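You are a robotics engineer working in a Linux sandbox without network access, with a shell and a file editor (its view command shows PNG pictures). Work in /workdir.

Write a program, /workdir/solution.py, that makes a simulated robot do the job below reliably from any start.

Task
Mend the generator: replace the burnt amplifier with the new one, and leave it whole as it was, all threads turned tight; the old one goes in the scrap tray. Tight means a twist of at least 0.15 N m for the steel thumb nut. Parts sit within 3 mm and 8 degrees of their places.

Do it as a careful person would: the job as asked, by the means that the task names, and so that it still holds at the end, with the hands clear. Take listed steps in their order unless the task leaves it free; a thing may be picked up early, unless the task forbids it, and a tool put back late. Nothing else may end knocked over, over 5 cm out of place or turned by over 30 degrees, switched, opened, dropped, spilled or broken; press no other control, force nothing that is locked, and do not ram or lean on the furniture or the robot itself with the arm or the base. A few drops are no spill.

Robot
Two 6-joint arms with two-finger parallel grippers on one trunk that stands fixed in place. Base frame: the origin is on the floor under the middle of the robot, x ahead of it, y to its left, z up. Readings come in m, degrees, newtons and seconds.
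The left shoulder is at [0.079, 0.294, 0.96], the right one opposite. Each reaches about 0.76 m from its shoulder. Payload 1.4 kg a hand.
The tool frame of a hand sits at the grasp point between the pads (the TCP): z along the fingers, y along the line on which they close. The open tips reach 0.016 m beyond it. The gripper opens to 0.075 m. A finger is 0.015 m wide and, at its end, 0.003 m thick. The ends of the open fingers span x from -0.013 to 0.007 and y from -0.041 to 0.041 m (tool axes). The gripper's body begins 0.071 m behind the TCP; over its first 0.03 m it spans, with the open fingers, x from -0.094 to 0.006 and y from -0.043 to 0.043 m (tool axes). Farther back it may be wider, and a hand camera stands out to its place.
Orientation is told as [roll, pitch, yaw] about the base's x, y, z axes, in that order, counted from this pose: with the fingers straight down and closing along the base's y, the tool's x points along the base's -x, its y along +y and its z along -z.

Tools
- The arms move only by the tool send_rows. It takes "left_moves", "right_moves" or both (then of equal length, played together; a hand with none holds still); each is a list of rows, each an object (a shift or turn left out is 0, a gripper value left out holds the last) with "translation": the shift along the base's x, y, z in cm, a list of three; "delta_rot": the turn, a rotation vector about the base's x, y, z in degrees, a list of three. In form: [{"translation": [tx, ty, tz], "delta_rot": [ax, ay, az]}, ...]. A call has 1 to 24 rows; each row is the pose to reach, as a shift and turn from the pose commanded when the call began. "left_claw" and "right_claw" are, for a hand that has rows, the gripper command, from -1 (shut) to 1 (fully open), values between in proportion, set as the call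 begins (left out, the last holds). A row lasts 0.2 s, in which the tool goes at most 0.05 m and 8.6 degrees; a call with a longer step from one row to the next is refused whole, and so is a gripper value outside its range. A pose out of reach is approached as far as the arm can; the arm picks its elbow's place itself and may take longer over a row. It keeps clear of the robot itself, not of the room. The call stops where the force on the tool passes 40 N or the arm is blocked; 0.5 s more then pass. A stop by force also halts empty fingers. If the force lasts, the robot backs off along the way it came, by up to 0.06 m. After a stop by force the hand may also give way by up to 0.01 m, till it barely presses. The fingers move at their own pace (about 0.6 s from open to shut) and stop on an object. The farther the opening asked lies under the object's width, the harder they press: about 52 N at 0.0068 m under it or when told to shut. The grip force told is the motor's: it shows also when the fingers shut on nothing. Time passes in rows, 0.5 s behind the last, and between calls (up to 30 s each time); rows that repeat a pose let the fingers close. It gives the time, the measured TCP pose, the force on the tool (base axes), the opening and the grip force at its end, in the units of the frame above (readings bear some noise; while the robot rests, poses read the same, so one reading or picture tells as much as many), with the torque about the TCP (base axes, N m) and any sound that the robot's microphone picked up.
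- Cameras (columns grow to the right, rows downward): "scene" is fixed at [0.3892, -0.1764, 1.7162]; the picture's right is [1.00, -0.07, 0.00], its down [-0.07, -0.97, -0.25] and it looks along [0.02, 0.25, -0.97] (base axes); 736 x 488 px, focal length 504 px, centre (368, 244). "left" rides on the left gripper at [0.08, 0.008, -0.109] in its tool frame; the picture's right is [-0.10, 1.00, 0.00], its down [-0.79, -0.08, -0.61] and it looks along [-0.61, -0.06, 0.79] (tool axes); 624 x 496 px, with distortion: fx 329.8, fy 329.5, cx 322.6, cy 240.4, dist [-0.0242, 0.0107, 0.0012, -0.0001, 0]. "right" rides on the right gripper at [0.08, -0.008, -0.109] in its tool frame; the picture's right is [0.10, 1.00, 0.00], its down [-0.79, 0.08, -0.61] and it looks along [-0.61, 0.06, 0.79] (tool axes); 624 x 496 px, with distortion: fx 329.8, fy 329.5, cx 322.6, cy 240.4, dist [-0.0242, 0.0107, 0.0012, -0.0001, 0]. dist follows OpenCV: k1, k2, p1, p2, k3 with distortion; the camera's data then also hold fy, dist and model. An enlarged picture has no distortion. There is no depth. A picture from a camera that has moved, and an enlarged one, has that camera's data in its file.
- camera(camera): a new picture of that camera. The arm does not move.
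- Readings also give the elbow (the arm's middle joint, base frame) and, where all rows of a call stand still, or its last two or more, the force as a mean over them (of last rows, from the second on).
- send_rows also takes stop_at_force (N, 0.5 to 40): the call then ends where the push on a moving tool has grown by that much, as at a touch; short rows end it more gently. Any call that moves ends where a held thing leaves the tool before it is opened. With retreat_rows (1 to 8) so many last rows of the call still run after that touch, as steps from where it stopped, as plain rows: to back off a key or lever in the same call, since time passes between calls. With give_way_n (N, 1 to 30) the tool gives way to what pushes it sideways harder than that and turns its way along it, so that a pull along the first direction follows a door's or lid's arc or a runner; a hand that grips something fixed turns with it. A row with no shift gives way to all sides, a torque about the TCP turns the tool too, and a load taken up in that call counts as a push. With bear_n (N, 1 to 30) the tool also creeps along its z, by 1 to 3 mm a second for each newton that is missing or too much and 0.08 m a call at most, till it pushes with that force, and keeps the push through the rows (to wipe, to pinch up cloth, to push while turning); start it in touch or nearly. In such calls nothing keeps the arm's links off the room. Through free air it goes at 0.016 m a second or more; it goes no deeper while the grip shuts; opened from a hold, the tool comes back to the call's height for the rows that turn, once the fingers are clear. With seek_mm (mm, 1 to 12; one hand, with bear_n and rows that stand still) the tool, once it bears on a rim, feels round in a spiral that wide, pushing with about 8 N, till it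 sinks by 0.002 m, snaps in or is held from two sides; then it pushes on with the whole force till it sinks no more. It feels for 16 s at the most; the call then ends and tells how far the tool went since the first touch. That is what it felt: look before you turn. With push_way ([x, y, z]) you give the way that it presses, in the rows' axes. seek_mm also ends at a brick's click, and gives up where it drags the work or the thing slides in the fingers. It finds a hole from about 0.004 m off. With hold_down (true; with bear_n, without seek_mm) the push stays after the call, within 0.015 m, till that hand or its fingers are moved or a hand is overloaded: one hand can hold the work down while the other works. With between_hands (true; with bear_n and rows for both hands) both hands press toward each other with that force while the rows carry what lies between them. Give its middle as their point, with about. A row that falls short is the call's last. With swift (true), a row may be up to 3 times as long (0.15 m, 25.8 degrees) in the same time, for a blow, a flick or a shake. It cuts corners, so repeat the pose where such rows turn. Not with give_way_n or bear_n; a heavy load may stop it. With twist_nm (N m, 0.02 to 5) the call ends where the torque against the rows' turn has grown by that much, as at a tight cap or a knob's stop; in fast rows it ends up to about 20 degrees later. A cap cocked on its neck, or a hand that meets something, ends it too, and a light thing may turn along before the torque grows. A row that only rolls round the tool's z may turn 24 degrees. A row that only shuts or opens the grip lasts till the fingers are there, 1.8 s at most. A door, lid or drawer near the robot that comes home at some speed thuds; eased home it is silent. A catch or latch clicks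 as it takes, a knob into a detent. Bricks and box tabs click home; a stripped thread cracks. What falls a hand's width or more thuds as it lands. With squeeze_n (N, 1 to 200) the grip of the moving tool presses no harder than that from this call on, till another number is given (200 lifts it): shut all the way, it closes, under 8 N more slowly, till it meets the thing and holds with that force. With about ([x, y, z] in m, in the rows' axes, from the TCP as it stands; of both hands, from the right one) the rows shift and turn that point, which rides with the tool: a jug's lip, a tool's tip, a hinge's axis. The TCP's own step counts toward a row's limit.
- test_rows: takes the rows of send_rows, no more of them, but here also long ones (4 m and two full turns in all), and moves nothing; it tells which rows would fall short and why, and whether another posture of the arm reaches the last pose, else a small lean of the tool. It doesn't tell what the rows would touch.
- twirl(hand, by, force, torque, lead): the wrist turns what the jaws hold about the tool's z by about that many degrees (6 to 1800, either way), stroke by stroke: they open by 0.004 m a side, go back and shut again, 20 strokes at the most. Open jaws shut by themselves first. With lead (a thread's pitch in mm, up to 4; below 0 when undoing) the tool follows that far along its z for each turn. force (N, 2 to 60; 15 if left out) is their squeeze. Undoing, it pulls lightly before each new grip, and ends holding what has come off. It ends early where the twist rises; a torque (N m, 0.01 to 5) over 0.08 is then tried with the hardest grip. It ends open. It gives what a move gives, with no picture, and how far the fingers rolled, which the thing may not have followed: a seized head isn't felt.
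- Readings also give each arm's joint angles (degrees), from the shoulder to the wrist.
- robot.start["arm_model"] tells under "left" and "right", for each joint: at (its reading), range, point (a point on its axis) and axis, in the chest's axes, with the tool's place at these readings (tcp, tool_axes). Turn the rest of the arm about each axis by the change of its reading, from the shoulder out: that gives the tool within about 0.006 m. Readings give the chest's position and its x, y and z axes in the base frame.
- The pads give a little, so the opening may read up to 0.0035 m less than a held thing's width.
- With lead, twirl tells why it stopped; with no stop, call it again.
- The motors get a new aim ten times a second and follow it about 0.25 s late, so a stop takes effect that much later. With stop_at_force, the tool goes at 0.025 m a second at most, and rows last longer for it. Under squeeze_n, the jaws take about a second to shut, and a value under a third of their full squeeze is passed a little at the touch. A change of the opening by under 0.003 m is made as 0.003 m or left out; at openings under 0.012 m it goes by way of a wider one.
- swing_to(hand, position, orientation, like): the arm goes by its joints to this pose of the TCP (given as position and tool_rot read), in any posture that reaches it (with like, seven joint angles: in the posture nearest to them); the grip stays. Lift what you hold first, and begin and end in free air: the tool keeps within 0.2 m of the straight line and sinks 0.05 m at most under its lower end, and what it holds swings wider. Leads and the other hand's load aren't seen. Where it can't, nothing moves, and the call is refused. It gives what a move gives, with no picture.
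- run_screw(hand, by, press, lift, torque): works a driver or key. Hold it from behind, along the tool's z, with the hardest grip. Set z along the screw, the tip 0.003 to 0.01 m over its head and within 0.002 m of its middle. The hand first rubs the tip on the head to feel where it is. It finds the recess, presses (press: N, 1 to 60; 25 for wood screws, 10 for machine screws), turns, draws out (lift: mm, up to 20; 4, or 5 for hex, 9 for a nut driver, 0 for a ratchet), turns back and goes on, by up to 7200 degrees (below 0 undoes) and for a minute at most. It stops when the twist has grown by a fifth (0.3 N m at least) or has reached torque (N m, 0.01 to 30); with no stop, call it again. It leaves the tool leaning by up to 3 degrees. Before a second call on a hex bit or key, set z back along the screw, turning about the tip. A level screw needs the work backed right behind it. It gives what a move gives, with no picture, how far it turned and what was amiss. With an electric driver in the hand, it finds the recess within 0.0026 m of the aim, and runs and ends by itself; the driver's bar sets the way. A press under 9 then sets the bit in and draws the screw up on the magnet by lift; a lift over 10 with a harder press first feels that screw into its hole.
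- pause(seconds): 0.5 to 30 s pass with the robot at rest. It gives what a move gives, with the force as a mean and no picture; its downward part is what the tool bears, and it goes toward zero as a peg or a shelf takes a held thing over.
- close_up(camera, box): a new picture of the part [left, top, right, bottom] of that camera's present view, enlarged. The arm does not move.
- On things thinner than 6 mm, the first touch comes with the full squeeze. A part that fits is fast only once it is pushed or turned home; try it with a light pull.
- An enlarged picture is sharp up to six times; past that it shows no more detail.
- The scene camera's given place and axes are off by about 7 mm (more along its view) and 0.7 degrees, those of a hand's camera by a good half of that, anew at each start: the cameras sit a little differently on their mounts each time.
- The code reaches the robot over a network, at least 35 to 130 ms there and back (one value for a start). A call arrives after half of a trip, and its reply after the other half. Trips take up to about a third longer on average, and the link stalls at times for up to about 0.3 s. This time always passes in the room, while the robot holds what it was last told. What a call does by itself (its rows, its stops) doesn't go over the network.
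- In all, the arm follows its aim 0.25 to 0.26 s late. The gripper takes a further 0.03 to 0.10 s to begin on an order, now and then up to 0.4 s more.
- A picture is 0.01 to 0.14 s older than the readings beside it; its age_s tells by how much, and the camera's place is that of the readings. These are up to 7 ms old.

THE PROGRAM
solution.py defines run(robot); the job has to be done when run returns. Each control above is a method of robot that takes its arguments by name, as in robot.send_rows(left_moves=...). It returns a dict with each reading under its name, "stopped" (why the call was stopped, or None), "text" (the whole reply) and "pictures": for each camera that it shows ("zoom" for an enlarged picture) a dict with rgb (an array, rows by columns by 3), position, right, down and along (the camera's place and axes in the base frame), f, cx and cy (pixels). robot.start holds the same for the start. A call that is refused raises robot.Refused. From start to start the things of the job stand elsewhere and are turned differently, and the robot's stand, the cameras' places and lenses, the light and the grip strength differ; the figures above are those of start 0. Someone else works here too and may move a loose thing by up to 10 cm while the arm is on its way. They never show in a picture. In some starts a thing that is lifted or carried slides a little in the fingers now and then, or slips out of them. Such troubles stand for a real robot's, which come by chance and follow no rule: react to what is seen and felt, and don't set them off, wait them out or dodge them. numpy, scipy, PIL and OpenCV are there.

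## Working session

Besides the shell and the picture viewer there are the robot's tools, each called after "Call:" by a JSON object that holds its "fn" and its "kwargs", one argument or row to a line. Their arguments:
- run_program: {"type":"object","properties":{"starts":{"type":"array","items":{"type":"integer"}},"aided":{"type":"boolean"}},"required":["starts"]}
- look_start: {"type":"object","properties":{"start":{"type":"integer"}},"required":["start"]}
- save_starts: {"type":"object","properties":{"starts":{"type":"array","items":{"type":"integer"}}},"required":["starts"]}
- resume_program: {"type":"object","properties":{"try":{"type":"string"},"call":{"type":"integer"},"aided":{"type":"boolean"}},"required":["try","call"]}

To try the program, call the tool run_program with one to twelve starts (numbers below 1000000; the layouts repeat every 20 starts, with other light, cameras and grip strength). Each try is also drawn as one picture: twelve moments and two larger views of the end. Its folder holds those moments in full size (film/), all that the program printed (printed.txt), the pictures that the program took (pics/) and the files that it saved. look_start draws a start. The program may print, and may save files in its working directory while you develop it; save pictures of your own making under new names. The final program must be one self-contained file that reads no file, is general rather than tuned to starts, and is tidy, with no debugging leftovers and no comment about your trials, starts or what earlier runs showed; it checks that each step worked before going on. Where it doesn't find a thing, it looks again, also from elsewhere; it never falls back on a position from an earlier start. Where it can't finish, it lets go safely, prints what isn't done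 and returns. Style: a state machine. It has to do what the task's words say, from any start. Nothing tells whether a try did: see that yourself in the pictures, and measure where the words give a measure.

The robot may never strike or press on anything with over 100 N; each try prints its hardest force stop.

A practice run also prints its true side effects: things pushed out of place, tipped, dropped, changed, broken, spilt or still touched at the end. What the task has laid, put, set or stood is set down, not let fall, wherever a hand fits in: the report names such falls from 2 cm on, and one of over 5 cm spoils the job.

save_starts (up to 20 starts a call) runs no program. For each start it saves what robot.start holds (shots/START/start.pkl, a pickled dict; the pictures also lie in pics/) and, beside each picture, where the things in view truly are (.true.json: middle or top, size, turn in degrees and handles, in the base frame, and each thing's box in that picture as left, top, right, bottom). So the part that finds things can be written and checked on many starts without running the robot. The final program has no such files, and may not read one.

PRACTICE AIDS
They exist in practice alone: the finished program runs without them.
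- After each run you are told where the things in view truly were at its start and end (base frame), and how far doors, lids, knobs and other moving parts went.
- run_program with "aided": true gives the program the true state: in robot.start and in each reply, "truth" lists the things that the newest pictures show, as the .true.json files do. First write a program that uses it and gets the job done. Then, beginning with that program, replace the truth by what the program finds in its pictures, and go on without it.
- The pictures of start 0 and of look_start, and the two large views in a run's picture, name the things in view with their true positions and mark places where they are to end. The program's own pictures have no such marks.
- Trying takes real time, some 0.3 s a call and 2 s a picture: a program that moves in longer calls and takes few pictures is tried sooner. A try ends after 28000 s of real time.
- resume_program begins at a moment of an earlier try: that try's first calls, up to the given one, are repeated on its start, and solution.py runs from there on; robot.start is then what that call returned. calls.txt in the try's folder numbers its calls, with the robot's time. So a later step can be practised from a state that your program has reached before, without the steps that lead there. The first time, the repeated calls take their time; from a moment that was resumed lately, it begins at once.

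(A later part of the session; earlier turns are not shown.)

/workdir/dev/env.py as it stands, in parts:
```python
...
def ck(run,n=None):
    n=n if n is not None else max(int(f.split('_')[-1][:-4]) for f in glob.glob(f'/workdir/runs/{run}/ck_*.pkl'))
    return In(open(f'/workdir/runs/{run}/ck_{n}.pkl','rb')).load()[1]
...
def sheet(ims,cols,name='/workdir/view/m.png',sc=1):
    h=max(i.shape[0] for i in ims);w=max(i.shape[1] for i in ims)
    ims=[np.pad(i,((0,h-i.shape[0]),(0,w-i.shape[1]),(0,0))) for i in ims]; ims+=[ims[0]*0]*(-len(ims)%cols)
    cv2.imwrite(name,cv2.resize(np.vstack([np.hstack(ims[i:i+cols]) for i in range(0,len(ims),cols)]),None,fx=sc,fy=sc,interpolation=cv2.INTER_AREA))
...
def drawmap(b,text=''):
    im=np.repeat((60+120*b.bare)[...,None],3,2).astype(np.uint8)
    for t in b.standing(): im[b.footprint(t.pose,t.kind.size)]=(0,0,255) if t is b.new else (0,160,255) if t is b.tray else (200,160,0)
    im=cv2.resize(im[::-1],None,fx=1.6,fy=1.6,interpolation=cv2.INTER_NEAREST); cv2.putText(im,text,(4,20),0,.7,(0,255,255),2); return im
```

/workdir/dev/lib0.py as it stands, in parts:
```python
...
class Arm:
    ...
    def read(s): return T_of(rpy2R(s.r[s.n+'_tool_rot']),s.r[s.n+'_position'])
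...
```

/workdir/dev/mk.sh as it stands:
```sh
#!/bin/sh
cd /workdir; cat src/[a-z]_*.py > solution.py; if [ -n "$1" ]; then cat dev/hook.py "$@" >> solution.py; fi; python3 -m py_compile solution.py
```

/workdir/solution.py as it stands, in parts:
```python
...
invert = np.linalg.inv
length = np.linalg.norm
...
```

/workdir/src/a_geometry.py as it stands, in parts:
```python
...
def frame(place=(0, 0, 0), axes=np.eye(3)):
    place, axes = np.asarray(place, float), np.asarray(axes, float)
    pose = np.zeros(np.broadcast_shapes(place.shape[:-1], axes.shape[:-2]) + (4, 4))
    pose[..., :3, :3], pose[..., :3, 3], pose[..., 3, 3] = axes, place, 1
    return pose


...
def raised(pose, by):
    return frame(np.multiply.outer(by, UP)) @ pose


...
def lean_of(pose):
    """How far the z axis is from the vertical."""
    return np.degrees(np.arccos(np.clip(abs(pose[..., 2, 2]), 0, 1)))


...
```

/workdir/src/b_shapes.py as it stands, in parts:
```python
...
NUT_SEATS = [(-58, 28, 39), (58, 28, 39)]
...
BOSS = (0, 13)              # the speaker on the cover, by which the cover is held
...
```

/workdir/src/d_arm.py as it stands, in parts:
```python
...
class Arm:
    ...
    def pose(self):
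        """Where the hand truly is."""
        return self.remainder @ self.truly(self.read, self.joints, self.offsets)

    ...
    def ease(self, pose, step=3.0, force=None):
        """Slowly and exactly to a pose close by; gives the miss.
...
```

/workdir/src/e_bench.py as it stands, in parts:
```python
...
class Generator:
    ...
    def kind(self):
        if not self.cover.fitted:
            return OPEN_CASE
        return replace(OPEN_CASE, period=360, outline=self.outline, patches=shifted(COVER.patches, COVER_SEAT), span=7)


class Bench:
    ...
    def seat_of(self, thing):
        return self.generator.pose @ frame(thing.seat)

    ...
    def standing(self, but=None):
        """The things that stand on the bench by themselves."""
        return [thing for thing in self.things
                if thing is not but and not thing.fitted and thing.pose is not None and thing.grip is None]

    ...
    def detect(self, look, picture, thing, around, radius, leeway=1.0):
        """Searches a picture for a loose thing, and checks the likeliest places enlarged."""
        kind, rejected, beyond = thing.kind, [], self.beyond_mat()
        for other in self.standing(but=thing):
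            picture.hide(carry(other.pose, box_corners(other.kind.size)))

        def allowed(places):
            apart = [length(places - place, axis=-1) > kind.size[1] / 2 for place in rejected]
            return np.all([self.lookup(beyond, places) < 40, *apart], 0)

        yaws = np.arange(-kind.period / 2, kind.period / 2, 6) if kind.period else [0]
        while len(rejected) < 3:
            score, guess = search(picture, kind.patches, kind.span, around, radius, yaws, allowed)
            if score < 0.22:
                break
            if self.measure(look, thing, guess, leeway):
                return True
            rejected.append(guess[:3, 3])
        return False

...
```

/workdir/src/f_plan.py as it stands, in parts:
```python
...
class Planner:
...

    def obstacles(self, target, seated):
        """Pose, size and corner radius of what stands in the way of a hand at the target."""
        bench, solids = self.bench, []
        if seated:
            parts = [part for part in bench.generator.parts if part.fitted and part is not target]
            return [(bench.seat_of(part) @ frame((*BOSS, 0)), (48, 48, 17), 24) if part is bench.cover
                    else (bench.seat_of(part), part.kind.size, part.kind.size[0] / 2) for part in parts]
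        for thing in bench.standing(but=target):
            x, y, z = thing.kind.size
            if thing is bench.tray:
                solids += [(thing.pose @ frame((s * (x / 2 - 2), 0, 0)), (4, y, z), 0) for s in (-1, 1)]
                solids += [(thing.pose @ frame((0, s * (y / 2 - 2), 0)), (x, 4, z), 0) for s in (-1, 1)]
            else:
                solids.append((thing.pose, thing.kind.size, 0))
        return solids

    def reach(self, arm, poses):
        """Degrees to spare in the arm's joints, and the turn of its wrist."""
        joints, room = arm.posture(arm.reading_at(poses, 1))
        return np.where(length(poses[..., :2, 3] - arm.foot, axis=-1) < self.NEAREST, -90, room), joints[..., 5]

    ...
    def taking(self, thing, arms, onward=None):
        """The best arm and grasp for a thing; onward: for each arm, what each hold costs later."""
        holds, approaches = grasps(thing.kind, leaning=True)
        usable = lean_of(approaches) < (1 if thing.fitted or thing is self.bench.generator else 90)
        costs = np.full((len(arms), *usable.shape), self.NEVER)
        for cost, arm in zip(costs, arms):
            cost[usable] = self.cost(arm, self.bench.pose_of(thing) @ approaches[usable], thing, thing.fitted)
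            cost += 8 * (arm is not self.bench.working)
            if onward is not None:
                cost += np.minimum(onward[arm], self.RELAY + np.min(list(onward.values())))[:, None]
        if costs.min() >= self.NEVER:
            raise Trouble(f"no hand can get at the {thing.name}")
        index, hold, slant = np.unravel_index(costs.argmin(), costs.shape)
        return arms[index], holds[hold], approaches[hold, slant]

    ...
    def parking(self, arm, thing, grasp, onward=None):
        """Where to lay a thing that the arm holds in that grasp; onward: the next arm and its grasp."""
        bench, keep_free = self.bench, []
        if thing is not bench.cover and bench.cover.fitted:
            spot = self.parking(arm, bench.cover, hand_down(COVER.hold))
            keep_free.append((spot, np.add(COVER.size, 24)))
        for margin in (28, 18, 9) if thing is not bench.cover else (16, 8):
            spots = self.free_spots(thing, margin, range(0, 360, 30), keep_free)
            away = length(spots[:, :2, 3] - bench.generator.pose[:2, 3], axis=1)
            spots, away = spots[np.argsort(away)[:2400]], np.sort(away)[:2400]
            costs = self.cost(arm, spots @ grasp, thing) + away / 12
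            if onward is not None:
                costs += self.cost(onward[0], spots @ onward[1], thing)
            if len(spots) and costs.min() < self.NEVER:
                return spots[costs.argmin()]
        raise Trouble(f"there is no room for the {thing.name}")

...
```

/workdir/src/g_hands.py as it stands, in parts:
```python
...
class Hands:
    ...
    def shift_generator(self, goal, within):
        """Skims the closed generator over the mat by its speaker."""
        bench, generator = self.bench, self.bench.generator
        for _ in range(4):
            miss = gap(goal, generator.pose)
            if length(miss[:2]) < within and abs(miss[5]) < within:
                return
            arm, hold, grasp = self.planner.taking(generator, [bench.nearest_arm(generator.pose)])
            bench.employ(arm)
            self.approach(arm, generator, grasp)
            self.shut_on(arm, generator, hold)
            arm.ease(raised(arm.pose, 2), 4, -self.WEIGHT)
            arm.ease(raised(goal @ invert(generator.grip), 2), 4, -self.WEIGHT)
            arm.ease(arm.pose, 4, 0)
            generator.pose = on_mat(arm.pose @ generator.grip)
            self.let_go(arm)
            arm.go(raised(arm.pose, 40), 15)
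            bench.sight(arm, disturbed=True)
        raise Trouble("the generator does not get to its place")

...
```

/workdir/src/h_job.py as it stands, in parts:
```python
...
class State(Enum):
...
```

```bash
cd /workdir && python3 - <<'E'
p='src/f_plan.py'; s=open(p).read()
i=s.index('    def obstacles('); j=s.index('    def reach(')
s=s[:i]+'''    def obstacles(self, target, seated):
        """Pose, size and corner radius of what stands in the way of a hand at the target."""
        bench, solids = self.bench, []
        for part in bench.generator.parts:
            if target is bench.generator or seated and (part is target or not part.fitted):
                continue
            if part is bench.cover:
                solids.append((bench.seat_of(part) @ frame((*BOSS, 0)), (48, 48, 17), 24))
            else:
                solids.append((bench.seat_of(part), part.kind.size, part.kind.size[0] / 2))
        for thing in () if seated else bench.standing(but=target):
            x, y, z = thing.kind.size
            if thing is bench.tray:
                solids += [(thing.pose @ frame((s * (x / 2 - 2), 0, 0)), (4, y, z), 0) for s in (-1, 1)]
                solids += [(thing.pose @ frame((0, s * (y / 2 - 2), 0)), (x, 4, z), 0) for s in (-1, 1)]
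            else:
                solids.append((thing.pose, (x, y, min(z, NUT_SEATS[0][2])), 0))
        return solids

'''+s[j:]
s=s.replace('''            away = length(spots[:, :2, 3] - bench.generator.pose[:2, 3], axis=1)
''','''            away = sum(length(spots[:, :2, 3] - pose[:2, 3], axis=1) for pose in (bench.generator.pose, arm.pose))
''').replace("away / 12","away / 20")
s=s.replace('''        usable = lean_of(approaches) < (1 if thing.fitted or thing is self.bench.generator else 90)
''','''        usable = lean_of(approaches) < (1 if thing.fitted or thing is self.bench.generator else 90)
''')
open(p,'w').write(s)
E
cat > dev/y1.py <<'E'
STOP_AT='PULL_KNOBS'; DETAIL={'shift_generator'}
E
dev/mk.sh dev/y1.py
```

```text
(no output)
```

Call:
{"fn": "run_program", "kwargs": {
  "starts": [6,14,16,17,3]
}}

```text
start 6: the program ran to its end; ended at 37 s after 22 calls; force stops 0; side effects: none; picture: runs/017_start6/film.png
truly, at the start (base frame, m): generator cover middle [0.477, 0.018, 0.79], turned -45.0 degrees; amplifier middle [0.474, -0.141, 0.756], turned -130.0 degrees; steel thumb nut middle [0.456, 0.078, 0.792], turned -45.0 degrees; steel thumb nut middle [0.538, -0.004, 0.792], turned -45.0 degrees; ribbed knob middle [0.436, 0.019, 0.794], turned -45.0 degrees; ribbed knob middle [0.479, -0.023, 0.794], turned -45.0 degrees; scrap tray top [0.615, -0.181, 0.75], turned -94.0 degrees; generator case middle [0.477, 0.018, 0.771], turned -45.0 degrees; repair work board middle [0.491, 0.032, 0.747], turned -45.0 degrees; scrap tray middle [0.615, -0.181, 0.758], turned 86.0 degrees; generator leaflet middle [0.614, 0.296, 0.873], turned -44.0 degrees
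truly, at the end (base frame, m): generator cover middle [0.477, 0.018, 0.79], turned -45.0 degrees; amplifier middle [0.474, -0.141, 0.756], turned -130.0 degrees; steel thumb nut middle [0.456, 0.078, 0.792], turned -45.0 degrees; steel thumb nut middle [0.538, -0.004, 0.792], turned -45.0 degrees; ribbed knob middle [0.436, 0.019, 0.794], turned -45.0 degrees; ribbed knob middle [0.479, -0.023, 0.794], turned -45.0 degrees; folded club t-shirt middle [0.302, 0.496, 0.771], turned -44.0 degrees; folded club t-shirt middle [0.305, 0.506, 0.75], turned -46.0 degrees
Trouble in 'bring the generator within reach': no hand can get at the generator.
Trouble in 'bring the generator within reach': no hand can get at the generator.
Trouble in 'bring the generator within reach': no hand can get at the generator.
Trouble in 'bring the generator within reach': no hand can get at the generator.
Trouble in 'bring the generator within reach': no hand can get at the generator.
Trouble in 'bring the generator within reach': no hand can get at the generator.

start 14: the program ran to its end; ended at 34 s after 21 calls; force stops 0; side effects: none; picture: runs/017_start14/film.png
truly, at the start (base frame, m): generator cover middle [0.301, 0.124, 0.79], turned -45.0 degrees; amplifier middle [0.43, -0.061, 0.756], turned 115.0 degrees; steel thumb nut middle [0.279, 0.185, 0.792], turned -45.0 degrees; steel thumb nut middle [0.361, 0.103, 0.792], turned -45.0 degrees; ribbed knob middle [0.26, 0.125, 0.794], turned -45.0 degrees; ribbed knob middle [0.302, 0.083, 0.794], turned -45.0 degrees; scrap tray top [0.472, 0.087, 0.75], turned 61.0 degrees; generator case middle [0.301, 0.124, 0.771], turned -45.0 degrees; generator leaflet middle [0.553, 0.35, 0.873], turned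 -56.0 degrees; repair work board middle [0.315, 0.138, 0.747], turned -45.0 degrees; scrap tray middle [0.472, 0.087, 0.758], turned -119.0 degrees; folded club t-shirt middle [0.125, 0.602, 0.771], turned -44.0 degrees
truly, at the end (base frame, m): generator cover middle [0.301, 0.124, 0.79], turned -45.0 degrees; amplifier middle [0.43, -0.061, 0.756], turned 115.0 degrees; steel thumb nut middle [0.279, 0.185, 0.792], turned -45.0 degrees; steel thumb nut middle [0.361, 0.103, 0.792], turned -45.0 degrees; ribbed knob middle [0.26, 0.125, 0.794], turned -45.0 degrees; ribbed knob middle [0.302, 0.083, 0.794], turned -45.0 degrees; scrap tray top [0.472, 0.087, 0.75], turned 61.0 degrees; generator case middle [0.301, 0.124, 0.771], turned -45.0 degrees; repair work board middle [0.315, 0.138, 0.747], turned -45.0 degrees; scrap tray middle [0.472, 0.087, 0.758], turned -119.0 degrees; generator leaflet middle [0.553, 0.35, 0.873], turned -56.0 degrees

start 16: the program ran to its end; ended at 69 s after 36 calls; force stops 0; side effects: tg case was pushed out of place; picture: runs/017_start16/film.png
truly, at the start (base frame, m): generator cover middle [0.477, 0.018, 0.79], turned -45.0 degrees; amplifier middle [0.431, 0.157, 0.756], turned -30.0 degrees; steel thumb nut middle [0.456, 0.078, 0.792], turned -45.0 degrees; steel thumb nut middle [0.538, -0.004, 0.792], turned -45.0 degrees; ribbed knob middle [0.436, 0.019, 0.794], turned -45.0 degrees; ribbed knob middle [0.479, -0.023, 0.794], turned -45.0 degrees; scrap tray top [0.635, -0.041, 0.75], turned -4.0 degrees; generator case middle [0.477, 0.018, 0.771], turned -45.0 degrees; repair work board middle [0.491, 0.032, 0.747], turned -45.0 degrees; folded club t-shirt middle [0.302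, 0.496, 0.771], turned -44.0 degrees; generator leaflet middle [0.668, 0.26, 0.873], turned -44.0 degrees; folded club t-shirt middle [0.305, 0.506, 0.75], turned -46.0 degrees; scrap tray middle [0.635, -0.041, 0.758], turned 176.0 degrees
truly, at the end (base frame, m): generator cover middle [0.371, 0.085, 0.79], turned -45.0 degrees; amplifier middle [0.431, 0.157, 0.756], turned -29.0 degrees; steel thumb nut middle [0.349, 0.145, 0.792], turned -45.0 degrees; steel thumb nut middle [0.432, 0.063, 0.792], turned -45.0 degrees; ribbed knob middle [0.33, 0.086, 0.794], turned -45.0 degrees; ribbed knob middle [0.372, 0.044, 0.794], turned -45.0 degrees; scrap tray top [0.635, -0.041, 0.75], turned -4.0 degrees; generator case middle [0.371, 0.085, 0.771], turned -45.0 degrees; repair work board middle [0.491, 0.032, 0.747], turned -45.0 degrees; scrap tray middle [0.635, -0.041, 0.758], turned 176.0 degrees; generator leaflet middle [0.668, 0.26, 0.873], turned -44.0 degrees; folded club t-shirt middle [0.302, 0.496, 0.771], turned -44.0 degrees; folded club t-shirt middle [0.305, 0.506, 0.75], turned -46.0 degrees

start 17: the program ran to its end; ended at 32 s after 21 calls; force stops 0; side effects: none; picture: runs/017_start17/film.png
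truly, at the start (base frame, m): generator cover middle [0.301, 0.124, 0.79], turned -45.0 degrees; amplifier middle [0.351, 0.216, 0.756], turned -50.0 degrees; steel thumb nut middle [0.279, 0.185, 0.792], turned -45.0 degrees; steel thumb nut middle [0.361, 0.103, 0.792], turned -45.0 degrees; ribbed knob middle [0.26, 0.125, 0.794], turned -45.0 degrees; ribbed knob middle [0.302, 0.083, 0.794], turned -45.0 degrees; scrap tray top [0.337, -0.087, 0.75], turned 119.0 degrees; scrap tray middle [0.337, -0.087, 0.758], turned -61.0 degrees; generator case middle [0.301, 0.124, 0.771], turned -45.0 degrees; generator leaflet middle [0.483, 0.409, 0.873], turned -50.0 degrees; repair work board middle [0.315, 0.138, 0.747], turned -45.0 degrees; folded club t-shirt middle [0.125, 0.602, 0.771], turned -44.0 degrees; folded club t-shirt middle [0.128, 0.612, 0.75], turned -46.0 degrees
truly, at the end (base frame, m): generator cover middle [0.301, 0.124, 0.79], turned -45.0 degrees; amplifier middle [0.351, 0.216, 0.756], turned -50.0 degrees; steel thumb nut middle [0.279, 0.185, 0.792], turned -45.0 degrees; steel thumb nut middle [0.361, 0.103, 0.792], turned -45.0 degrees; ribbed knob middle [0.26, 0.125, 0.794], turned -45.0 degrees; ribbed knob middle [0.302, 0.083, 0.794], turned -45.0 degrees; scrap tray top [0.337, -0.087, 0.75], turned 119.0 degrees; generator case middle [0.301, 0.124, 0.771], turned -45.0 degrees; repair work board middle [0.315, 0.138, 0.747], turned -45.0 degrees; scrap tray middle [0.337, -0.087, 0.758], turned -61.0 degrees; generator leaflet middle [0.483, 0.409, 0.873], turned -50.0 degrees

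start 3: the program ran to its end; ended at 409 s after 206 calls; force stops 0; side effects: none; picture: runs/017_start3/film.png
truly, at the start (base frame, m): generator cover middle [0.477, 0.159, 0.79], turned -45.0 degrees; amplifier middle [0.472, 0.028, 0.756], turned 95.0 degrees; steel thumb nut middle [0.456, 0.22, 0.792], turned -45.0 degrees; steel thumb nut middle [0.538, 0.138, 0.792], turned -45.0 degrees; ribbed knob middle [0.436, 0.161, 0.794], turned -45.0 degrees; ribbed knob middle [0.479, 0.118, 0.794], turned -45.0 degrees; scrap tray top [0.686, 0.007, 0.75], turned 135.0 degrees; generator case middle [0.477, 0.159, 0.771], turned -45.0 degrees; repair work board middle [0.491, 0.173, 0.747], turned -45.0 degrees; folded club t-shirt middle [0.302, 0.638, 0.771], turned -44.0 degrees; generator leaflet middle [0.704, 0.376, 0.873], turned -40.0 degrees; folded club t-shirt middle [0.305, 0.647, 0.75], turned -46.0 degrees
truly, at the end (base frame, m): generator cover middle [0.47, 0.182, 0.79], turned -42.0 degrees; amplifier middle [0.471, 0.027, 0.756], turned 95.0 degrees; steel thumb nut middle [0.446, 0.242, 0.792], turned -42.0 degrees; steel thumb nut middle [0.532, 0.165, 0.792], turned -42.0 degrees; ribbed knob middle [0.429, 0.182, 0.794], turned -42.0 degrees; ribbed knob middle [0.474, 0.142, 0.794], turned -42.0 degrees; scrap tray top [0.686, 0.007, 0.75], turned 135.0 degrees; generator case middle [0.47, 0.182, 0.771], turned -42.0 degrees; repair work board middle [0.491, 0.173, 0.747], turned -45.0 degrees; generator leaflet middle [0.704, 0.376, 0.873], turned -40.0 degrees; scrap tray middle [0.686, 0.007, 0.758], turned -45.0 degrees
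Trouble in 'bring the generator within reach': the generator does not get to its place.
Trouble in 'bring the generator within reach': the generator does not get to its place.
Trouble in 'bring the generator within reach': the generator does not get to its place.
Trouble in 'bring the generator within reach': the generator does not get to its place.
```

```bash
cd /workdir; for s in 6 14 17; do echo "--- $s"; head -16 runs/017_start$s/log.txt | cut -c1-150; done; echo --- 16; cut -c1-150 runs/017_start16/log.txt; echo --- 3; cut -c1-150 runs/017_start3/log.txt | head -50
python3 - <<'E'
exec(open('/workdir/dev/env.py').read())
sheet([drawmap(ck(f'017_start{s}').bench,str(s)) for s in (6,14,16,17,3)],3)
E
```

```text
--- 6
#0       0s ===== SURVEY
#0       0s find generator
#2       0s  measure: generator True m=0.77 s=1.00 G[ 0.   0.   0.  -0.5 -0.5  0. ] d[11.4 -1.5 -5.2]
#5       6s sight l surprise [15.5 -6.9  0.6  1.4 -1.3 -0.1] 
#7       9s sight l surprise [ 0.7  0.4  0.5  0.2  0.2 -0.2] 
#9      14s sight l surprise [ 1.4  2.7 -0.5  0.  -0.1  0.5] 
#12     18s measure: scrap tray True m=0.98 s=0.69 G[247.1 -33.7  -8.3  -2.2   2.7  39.4] d[  8.8 -16.5  -8.3]
#13     18s measure: new amplifier True m=0.77 s=1.00 G[ 110.  -112.1    0.    -0.2    0.    94.9] d[-1.2 -0.5  0. ]
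#21     33s ===== DRAW_NEAR
#21     33s shift_generator G[-116   18    0]y-0l0 10
#21     33s PRINT Trouble in 'bring the generator within reach': no hand can get at the generator.
#21     33s ===== DRAW_NEAR
#21     33s shift_generator G[-116   18    0]y-0l0 10
#21     33s PRINT Trouble in 'bring the generator within reach': no hand can get at the generator.
#21     33s ===== DRAW_NEAR
#21     33s shift_generator G[-116   18    0]y-0l0 10
--- 14
#0       0s ===== SURVEY
#0       0s find generator
#2       0s  measure: generator True m=0.79 s=1.00 G[-0.   0.   0.  -0.1 -0.6  0. ] d[-1.4 -0.1  3.3]
#5       8s sight l surprise [ -9.2 -19.5   1.3  -6.3  -2.6  -0.4] 
#7      11s sight l surprise [-1.8 -0.3  0.7 -0.1  0.1 -0.2] 
#9      15s sight l surprise [-0.5 -0.  -0.9 -0.   0.1  0.4] 
#12     19s measure: scrap tray True m=0.97 s=0.49 G[147.9 100.7  -0.1  -0.1   0.2  16.9] d[-2.2 -9.5 -0.1]
#13     19s measure: new amplifier True m=0.97 s=1.00 G[220.3 -38.3  -0.5  -0.1   0.1 -19.4] d[ 2.1  0.2 -0.5]
#21     34s ===== DRAW_NEAR
#21     34s ===== PULL_KNOBS
--- 17
#0       0s ===== SURVEY
#0       0s find generator
#2       0s  measure: generator True m=0.97 s=1.00 G[ 0.   0.   0.  -0.3  0.  -0. ] d[ 1.9 -4.2  0.2]
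#5       7s sight l surprise [ -7.  -12.5  -0.1  -1.9   0.1   2.1] 
#7      10s sight l surprise [ 0.5 -1.7  0.6 -0.1 -0.  -0.3] 
#9      14s sight l surprise [-0.7  0.8 -0.7  0.3 -0.1  0.4] 
#12     18s measure: scrap tray True m=1.00 s=0.64 G[ 174.5 -121.6   -0.2    0.1    0.2  -15.2] d[-3.  -2.5 -0.2]
#13     18s measure: new amplifier True m=0.95 s=0.79 G[-31.8 100.7  -0.2   0.1  -0.   -4.3] d[-0.8  1.  -0.2]
#21     32s ===== DRAW_NEAR
#21     32s ===== PULL_KNOBS
--- 16
#0       0s ===== SURVEY
#0       0s find generator
#2       0s  measure: generator False m=0.25 s=1.00 G[713.8 139.3   0.1   1.6  -1.  -43.5] d[ 2.3 -1.7  0.1]
#3       0s  measure: generator False m=0.10 s=1.00 G[217.6 417.5   1.9   1.6  -0.1  -3.4] d[3.1 3.5 1.9]
#4       0s  measure: generator True m=0.99 s=1.00 G[ 0.  -0.   0.   0.2  0.5  0. ] d[ 1.6 -3.5 11.3]
#7       8s sight l surprise [-5.5  6.8 -0.3  1.   0.4  1.4] 
#9      10s sight l surprise [-1.2 -1.2  0.5  0.1  0.  -0.4] 
#11     14s sight l surprise [-0.2  0.8 -0.9  0.1 -0.   0.4] 
#14     18s measure: scrap tray True m=0.56 s=0.35 G[144.2  63.4  -2.4  -0.    0.   41.1] d[-1.1  1.1 -2.4]
#15     18s measure: new amplifier True m=0.90 s=0.90 G[-131.6   66.     0.8    0.3    0.2   15.9] d[-0.   0.3  0.8]
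#23     33s ===== DRAW_NEAR
#23     33s shift_generator G[-127  -30    0]y-0l0 10
#23     33s  taking: left yaw-90 lean0
#24     39s  send: hand[-0.8 13.2 83.2] y-90 l0 F[ 0.5 -0.4 -0.3] Mz0.06 op65.0
#25     39s  sight l surprise [-2.1 -0.9 -0.7 -0.2  0.1 -0.1] 
#26     43s  send: hand[-1.  12.4 56.4] y-90 l0 F[ 0.6 -0.7  0.2] Mz-0.03 op65.0
#27     45s  send: hand[-0.6 12.9 57.7] y-90 l0 F[-2.1  0.8  0.2] Mz0.03 op65.0
#28     45s  sight l surprise [ 0.2 -0.3  0.1 -0.1  0.  -0. ] 
#29     47s  send: hand[ 0.3 12.8 58. ] y-90 l0 F[-1.6 -0.1 -0.3] Mz-0.10 op46.7
#29     47s  shut_on: hand[ 0.3 12.8 58. ] y-90 l0 F[-1.6 -0.1 -0.3] Mz-0.10 op46.7
#30     52s  send: hand[ 4.3 15.3 60.8] y-90 l1 F[ -4.5   4.3 -12. ] Mz-0.02 op46.7
#32     62s  send: hand[-121.2  -13.    60. ] y-90 l1 F[  0.   -1.  -11.1] Mz-0.02 op46.7
#33     66s  send: hand[-122.8  -14.2   58.4] y-90 l1 F[-2.4  1.8  0.2] Mz-0.11 op46.7
#34     68s  send: hand[-0.4 12.1 58.3] y-90 l1 F[-1.2 -0.1 -0.3] Mz-0.01 op64.6
#35     69s  send: hand[-3.3 11.9 91.3] y-90 l1 F[-0.2  0.1 -0.6] Mz0.02 op64.6
#36     69s  sight l surprise [-0.2 -0.  -1.1  0.  -0.2  0. ] 
#36     69s ===== PULL_KNOBS
--- 3
#0       0s ===== SURVEY
#0       0s find generator
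#2       0s  measure: generator False m=0.22 s=1.00 G[756.6 237.6  -4.2   3.1   1.2 -38.4] d[ 3.1  2.1 -4.2]
#3       0s  measure: generator False m=0.09 s=1.00 G[674.8 287.6   6.9  -1.7  -0.1 163. ] d[-5.2 -7.4  6.9]
#4       0s  measure: generator False m=0.17 s=1.00 G[ 637.1  403.6   -1.1    0.3   -4.5 -145.3] d[-0.9 -3.4 -1.1]
#8       8s  measure: generator True m=0.58 s=0.72 G[ 0.  -0.   0.  -0.5 -0.7  0. ] d[ 1.9  1.  -0.5]
#10     12s sight l surprise [  3.  -14.8   1.3   1.5   2.5   1.6] 
#12     14s sight l surprise [-2.5 -0.5 -0.8  0.2  0.1  0. ] 
#14     18s sight l surprise [1.2 2.6 0.2 0.4 0.2 0.4] 
#17     23s measure: scrap tray True m=0.64 s=1.00 G[256.3  52.5  -2.7  -0.   -0.1   0.3] d[-2.4  6.4 -2.7]
#18     23s measure: new amplifier True m=0.85 s=1.00 G[ 88.8 -94.9  -0.6   0.1   0.4 -39.6] d[ 1.6  1.1 -0.6]
#26     36s ===== DRAW_NEAR
#26     36s shift_generator G[-25  -7   0]y0l0 10
#26     36s  taking: left yaw30 lean0
#27     41s  send: hand[-0.2 13.1 82. ] y30 l0 F[ 0.3  0.1 -0.2] Mz0.03 op65.1
#28     41s  sight l surprise [-0.1 -1.3  0.6 -0.1  0.1 -0.4] 
#29     45s  send: hand[ 0.4 13.2 58.4] y30 l0 F[ 2.2 -1.2 -0.1] Mz-0.04 op65.1
#30     45s  sight l surprise [ 0.6  0.6  0.5 -0.   0.   0.1] 
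#31     47s  send: hand[ 0.7 13.2 59.2] y30 l0 F[-0.2 -0.7 -0.8] Mz-0.05 op47.1
#31     47s  shut_on: hand[ 0.7 13.2 59.2] y30 l0 F[-0.2 -0.7 -0.8] Mz-0.05 op47.1
#32     51s  send: hand[ 1.9 14.2 62.4] y30 l0 F[ -1.1   0.1 -11.4] Mz0.02 op47.1
#33     55s  send: hand[-15.3  11.3  64.2] y30 l2 F[  4.1  -0.9 -10.5] Mz0.05 op47.1
#34     59s  send: hand[-13.8  12.1  59.2] y30 l2 F[-0.7  1.7 -0.3] Mz-0.02 op47.1
#35     60s  send: hand[-2.7 11.8 59.5] y30 l1 F[-1.4  1.1 -1. ] Mz0.00 op65.1
#36     61s  send: hand[-6.6 10.1 90.4] y30 l0 F[-0.1  1.1 -1.3] Mz0.01 op65.1
#37     61s  sight l surprise [-0.2  0.1 -0.9 -0.1 -0.1  0. ] 
#37     61s  taking: left yaw30 lean0
#38     64s  send: hand[-1.  12.3 81.5] y30 l0 F[-0.8  0.5  0.2] Mz0.01 op65.1
#39     64s  sight l surprise [ 0.1  0.1  0.7 -0.   0.   0. ] 
#40     69s  send: hand[ 0.5 12.9 58.1] y30 l0 F[ 1.4 -0.3  1. ] Mz0.01 op65.1
#41     69s  sight l surprise [-0.  -0.   0.3  0.   0.1 -0. ] 
#42     70s  send: hand[ 0.6 12.8 58.9] y30 l0 F[2.7 0.4 0.4] Mz-0.06 op47.1
#42     70s  shut_on: hand[ 0.6 12.8 58.9] y30 l0 F[2.7 0.4 0.4] Mz-0.06 op47.1
#43     74s  send: hand[ 3.4 15.  62.9] y30 l0 F[  2.   -1.1 -12.8] Mz-0.07 op47.1
#44     78s  send: hand[-1.6 11.7 64.7] y30 l2 F[ 1.8 -1.1 -9.7] Mz0.03 op47.1
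#45     81s  send: hand[ 0.2 13.4 59.6] y30 l3 F[ 2.5  0.2 -2.2] Mz-0.05 op47.1
#46     82s  send: hand[-4.7 10.1 59.8] y30 l2 F[-0.3 -0.4 -1.4] Mz-0.04 op65.1
#47     84s  send: hand[-7.8  8.7 90.3] y30 l1 F[ 0.3  0.2 -0.7] Mz0.03 op65.1
#48     84s  sight l surprise [-0.1  0.  -1.1 -0.  -0.1  0. ] 
#48     84s  taking: left yaw30 lean0
#49     87s  send: hand[-1.6 12.  81. ] y30 l0 F[-2.7  0.4 -1.6] Mz0.00 op65.1
#50     87s  sight l surprise [ 0.  -1.1  0.7 -0.  -0.1 -0.2] 
#51     91s  send: hand[-2.1 12.  55.9] y30 l1 F[-2.7  0.5 -1.1] Mz-0.04 op65.1
#52     94s  send: hand[ 0.1 13.4 58.2] y30 l0 F[ 2.8 -1.4 -0.3] Mz0.05 op65.1
#53     94s  sight l surprise [-0.8 -0.3  0.   0.1  0.2 -0. ] 
#54     95s  send: hand[-0.2 11.4 58.6] y30 l0 F[ 1.9 -0.5  0.3] Mz0.00 op47.1
#54     95s  shut_on: hand[-0.2 11.4 58.6] y30 l0 F[ 1.9 -0.5  0.3] Mz0.00 op47.1
#55    100s  send: hand[ 4.2 15.3 63.7] y30 l1 F[  1.5  -0.5 -11.7] Mz0.02 op47.1
#56    102s  send: hand[-4.3  9.3 64.6] y30 l2 F[  7.1  -1.1 -11.4] Mz-0.01 op47.1
#57    106s  send: hand[-3.5 11.  59.1] y30 l2 F[ 0.9  0.4 -2.6] Mz0.00 op47.1
```

View /workdir/view/m.png

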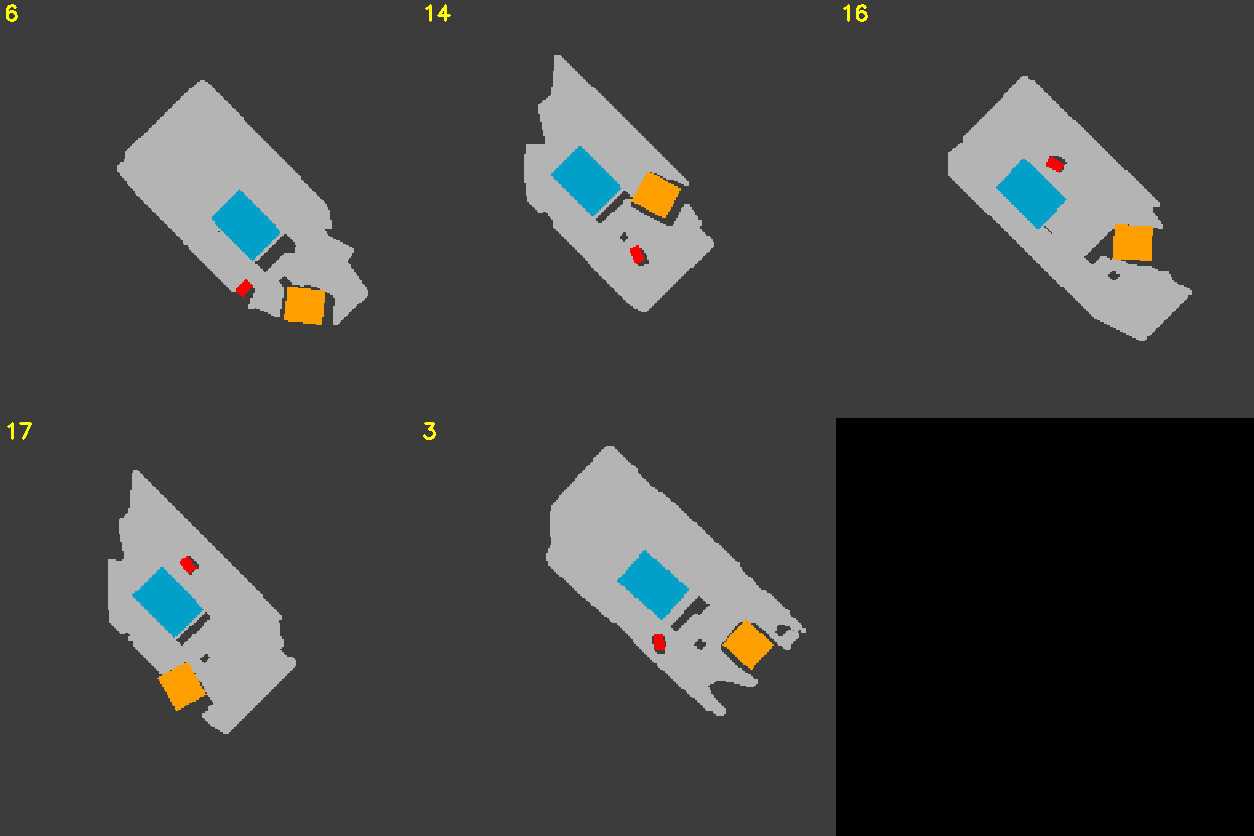

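```bash
cd /workdir && python3 - <<'E'
p='src/f_plan.py'; s=open(p).read()
s=s.replace('''            if target is bench.generator or seated and (part is target or not part.fitted):
                continue
''','''            if part is bench.cover and target is bench.generator or seated and (part is target or not part.fitted):
                continue
''')
s=s.replace("(1 if thing.fitted or thing is self.bench.generator else 90)","(1 if thing.fitted else 90)")
open(p,'w').write(s)
p='src/e_bench.py'; s=open(p).read()
s=s.replace("while len(rejected) < 3:","while len(rejected) < 4:")
open(p,'w').write(s)
p='src/g_hands.py'; s=open(p).read()
s=s.replace('''            arm.ease(raised(arm.pose, 2), 4, -self.WEIGHT)
            arm.ease(raised(goal @ invert(generator.grip), 2), 4, -self.WEIGHT)
            arm.ease(arm.pose, 4, 0)
''','''            arm.ease(raised(arm.pose, 8), 4, -self.WEIGHT)
            end = goal @ invert(generator.grip)
            end = frame(arm.ease(raised(end, 8), 6, -self.WEIGHT) * (1, 1, 0)) @ end
            arm.ease(raised(end, -4), 3, -self.WEIGHT)
            arm.ease(arm.pose, 4, 0)
''')
open(p,'w').write(s)
E
cat > dev/y1.py <<'E'
DETAIL={'shift_generator','insert','fit_part','unscrew','pull_out'}
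Job.tighten_nuts=lambda s:State.FIT_KNOBS
Job.ATTEMPTS=2
E
dev/mk.sh dev/y1.py
```

```text
(no output)
```

Call:
{"fn": "run_program", "kwargs": {
  "starts": [0,2,6,19]
}}

```text
start 0: the program ran to its end; ended at 382 s after 140 calls; force stops 0; side effects: none; picture: runs/018_start0/film.png
truly, at the start (base frame, m): generator cover middle [0.407, 0.088, 0.79], turned -45.0 degrees; amplifier middle [0.575, 0.026, 0.756], turned -145.0 degrees; steel thumb nut middle [0.385, 0.149, 0.792], turned -45.0 degrees; steel thumb nut middle [0.467, 0.067, 0.792], turned -45.0 degrees; ribbed knob middle [0.366, 0.09, 0.794], turned -45.0 degrees; ribbed knob middle [0.408, 0.047, 0.794], turned -45.0 degrees; scrap tray top [0.557, -0.109, 0.75], turned -154.0 degrees; generator case middle [0.407, 0.088, 0.771], turned -45.0 degrees; repair work board middle [0.421, 0.103, 0.747], turned -45.0 degrees; generator leaflet middle [0.643, 0.302, 0.873], turned -52.0 degrees; scrap tray middle [0.557, -0.109, 0.758], turned 26.0 degrees; folded club t-shirt middle [0.232, 0.567, 0.771], turned -44.0 degrees
truly, at the end (base frame, m): generator cover middle [0.388, 0.101, 0.79], turned -46.0 degrees; amplifier middle [0.575, 0.026, 0.756], turned -145.0 degrees; steel thumb nut middle [0.502, 0.13, 0.753], turned 115.0 degrees; steel thumb nut middle [0.449, 0.079, 0.797], turned 180.0 degrees; ribbed knob middle [0.45, 0.178, 0.754], turned -60.0 degrees; ribbed knob middle [0.258, 0.116, 0.754], turned 0.0 degrees; scrap tray top [0.557, -0.109, 0.75], turned -154.0 degrees; folded club t-shirt middle [0.232, 0.567, 0.771], turned -44.0 degrees; folded club t-shirt middle [0.235, 0.576, 0.75], turned -46.0 degrees
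Trouble in 'undo the nuts': the left arm stopped: stopped in row 12 (left hand): the held thing left the tool; the commanded pose is now the measured one.
Trouble in 'undo the nuts': the left arm stopped: stopped in row 15 (left hand): the held thing left the tool; the commanded pose is now the measured one.

start 2: the program ran to its end; ended at 49 s after 32 calls; force stops 0; side effects: tg knob1 is still touched; picture: runs/018_start2/film.png
truly, at the start (base frame, m): generator cover middle [0.336, 0.088, 0.79], turned -45.0 degrees; amplifier middle [0.431, -0.111, 0.756], turned 12.0 degrees; steel thumb nut middle [0.315, 0.149, 0.792], turned -45.0 degrees; steel thumb nut middle [0.397, 0.067, 0.792], turned -45.0 degrees; ribbed knob middle [0.295, 0.09, 0.794], turned -45.0 degrees; ribbed knob middle [0.337, 0.047, 0.794], turned -45.0 degrees; scrap tray top [0.488, 0.024, 0.75], turned 19.0 degrees; generator leaflet middle [0.487, 0.379, 0.873], turned -43.0 degrees; generator case middle [0.336, 0.088, 0.771], turned -45.0 degrees; repair work board middle [0.35, 0.103, 0.747], turned -45.0 degrees; scrap tray middle [0.488, 0.024, 0.758], turned -161.0 degrees; folded club t-shirt middle [0.161, 0.567, 0.771], turned -44.0 degrees; folded club t-shirt middle [0.164, 0.576, 0.75], turned -46.0 degrees
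truly, at the end (base frame, m): generator cover middle [0.336, 0.088, 0.79], turned -45.0 degrees; amplifier middle [0.431, -0.111, 0.756], turned 12.0 degrees; steel thumb nut middle [0.315, 0.149, 0.792], turned -45.0 degrees; steel thumb nut middle [0.397, 0.067, 0.792], turned -45.0 degrees; ribbed knob middle [0.206, 0.459, 0.94], turned 4.0 degrees; ribbed knob middle [0.337, 0.047, 0.794], turned -45.0 degrees; scrap tray top [0.488, 0.024, 0.75], turned 19.0 degrees; folded club t-shirt middle [0.161, 0.567, 0.771], turned -44.0 degrees; folded club t-shirt middle [0.164, 0.576, 0.75], turned -46.0 degrees; generator leaflet middle [0.487, 0.379, 0.873], turned -43.0 degrees; repair work board middle [0.35, 0.103, 0.747], turned -45.0 degrees; generator case middle [0.336, 0.088, 0.771], turned -45.0 degrees
Trouble in 'pull off the knobs': there is no room for the cover.
Trouble in 'pull off the knobs': there is no room for the cover.

start 6: the program ran to its end; ended at 422 s after 165 calls; force stops 0; side effects: tg case was pushed out of place; picture: runs/018_start6/film.png
truly, at the start (base frame, m): generator cover middle [0.477, 0.018, 0.79], turned -45.0 degrees; amplifier middle [0.474, -0.141, 0.756], turned -130.0 degrees; steel thumb nut middle [0.456, 0.078, 0.792], turned -45.0 degrees; steel thumb nut middle [0.538, -0.004, 0.792], turned -45.0 degrees; ribbed knob middle [0.436, 0.019, 0.794], turned -45.0 degrees; ribbed knob middle [0.479, -0.023, 0.794], turned -45.0 degrees; scrap tray top [0.615, -0.181, 0.75], turned -94.0 degrees; generator case middle [0.477, 0.018, 0.771], turned -45.0 degrees; repair work board middle [0.491, 0.032, 0.747], turned -45.0 degrees; scrap tray middle [0.615, -0.181, 0.758], turned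 86.0 degrees; generator leaflet middle [0.614, 0.296, 0.873], turned -44.0 degrees
truly, at the end (base frame, m): generator cover middle [0.415, 0.116, 0.79], turned -44.0 degrees; amplifier middle [0.474, -0.141, 0.756], turned -130.0 degrees; steel thumb nut middle [0.28, 0.113, 0.753], turned -6.0 degrees; steel thumb nut middle [0.476, 0.096, 0.797], turned 17.0 degrees; ribbed knob middle [0.329, 0.049, 0.754], turned -89.0 degrees; ribbed knob middle [0.488, 0.177, 0.754], turned -30.0 degrees; folded club t-shirt middle [0.302, 0.496, 0.771], turned -44.0 degrees; folded club t-shirt middle [0.305, 0.506, 0.75], turned -46.0 degrees
Trouble in 'undo the nuts': the left arm stopped: stopped in row 17 (left hand): the held thing left the tool; the commanded pose is now the measured one.
Trouble in 'undo the nuts': the left arm stopped: stopped in row 8 (left hand): the held thing left the tool; the commanded pose is now the measured one.

start 19: the program ran to its end; ended at 87 s after 45 calls; force stops 0; side effects: tg case was pushed out of place; tg knob1 is still touched; picture: runs/018_start19/film.png
truly, at the start (base frame, m): generator cover middle [0.407, 0.088, 0.79], turned -45.0 degrees; amplifier middle [0.266, 0.081, 0.756], turned 150.0 degrees; steel thumb nut middle [0.385, 0.149, 0.792], turned -45.0 degrees; steel thumb nut middle [0.467, 0.067, 0.792], turned -45.0 degrees; ribbed knob middle [0.366, 0.09, 0.794], turned -45.0 degrees; ribbed knob middle [0.408, 0.047, 0.794], turned -45.0 degrees; scrap tray top [0.615, -0.064, 0.75], turned 135.0 degrees; generator case middle [0.407, 0.088, 0.771], turned -45.0 degrees; repair work board middle [0.421, 0.103, 0.747], turned -45.0 degrees; generator leaflet middle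 [0.626, 0.329, 0.873], turned -54.0 degrees; scrap tray middle [0.615, -0.064, 0.758], turned -45.0 degrees; folded club t-shirt middle [0.232, 0.567, 0.771], turned -44.0 degrees; folded club t-shirt middle [0.235, 0.576, 0.75], turned -46.0 degrees
truly, at the end (base frame, m): generator cover middle [0.316, 0.174, 0.79], turned -45.0 degrees; amplifier middle [0.266, 0.081, 0.756], turned 150.0 degrees; steel thumb nut middle [0.295, 0.235, 0.792], turned -45.0 degrees; steel thumb nut middle [0.377, 0.152, 0.792], turned -45.0 degrees; ribbed knob middle [0.213, 0.433, 0.934], turned 4.0 degrees; ribbed knob middle [0.317, 0.133, 0.794], turned -45.0 degrees; scrap tray top [0.615, -0.064, 0.75], turned 135.0 degrees; folded club t-shirt middle [0.232, 0.567, 0.771], turned -44.0 degrees; folded club t-shirt middle [0.235, 0.576, 0.75], turned -46.0 degrees; generator case middle [0.316, 0.174, 0.771], turned -45.0 degrees; generator leaflet middle [0.626, 0.329, 0.873], turned -54.0 degrees; repair work board middle [0.421, 0.103, 0.747], turned -45.0 degrees
Trouble in 'pull off the knobs': there is no room for the cover.
Trouble in 'pull off the knobs': there is no room for the cover.
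```

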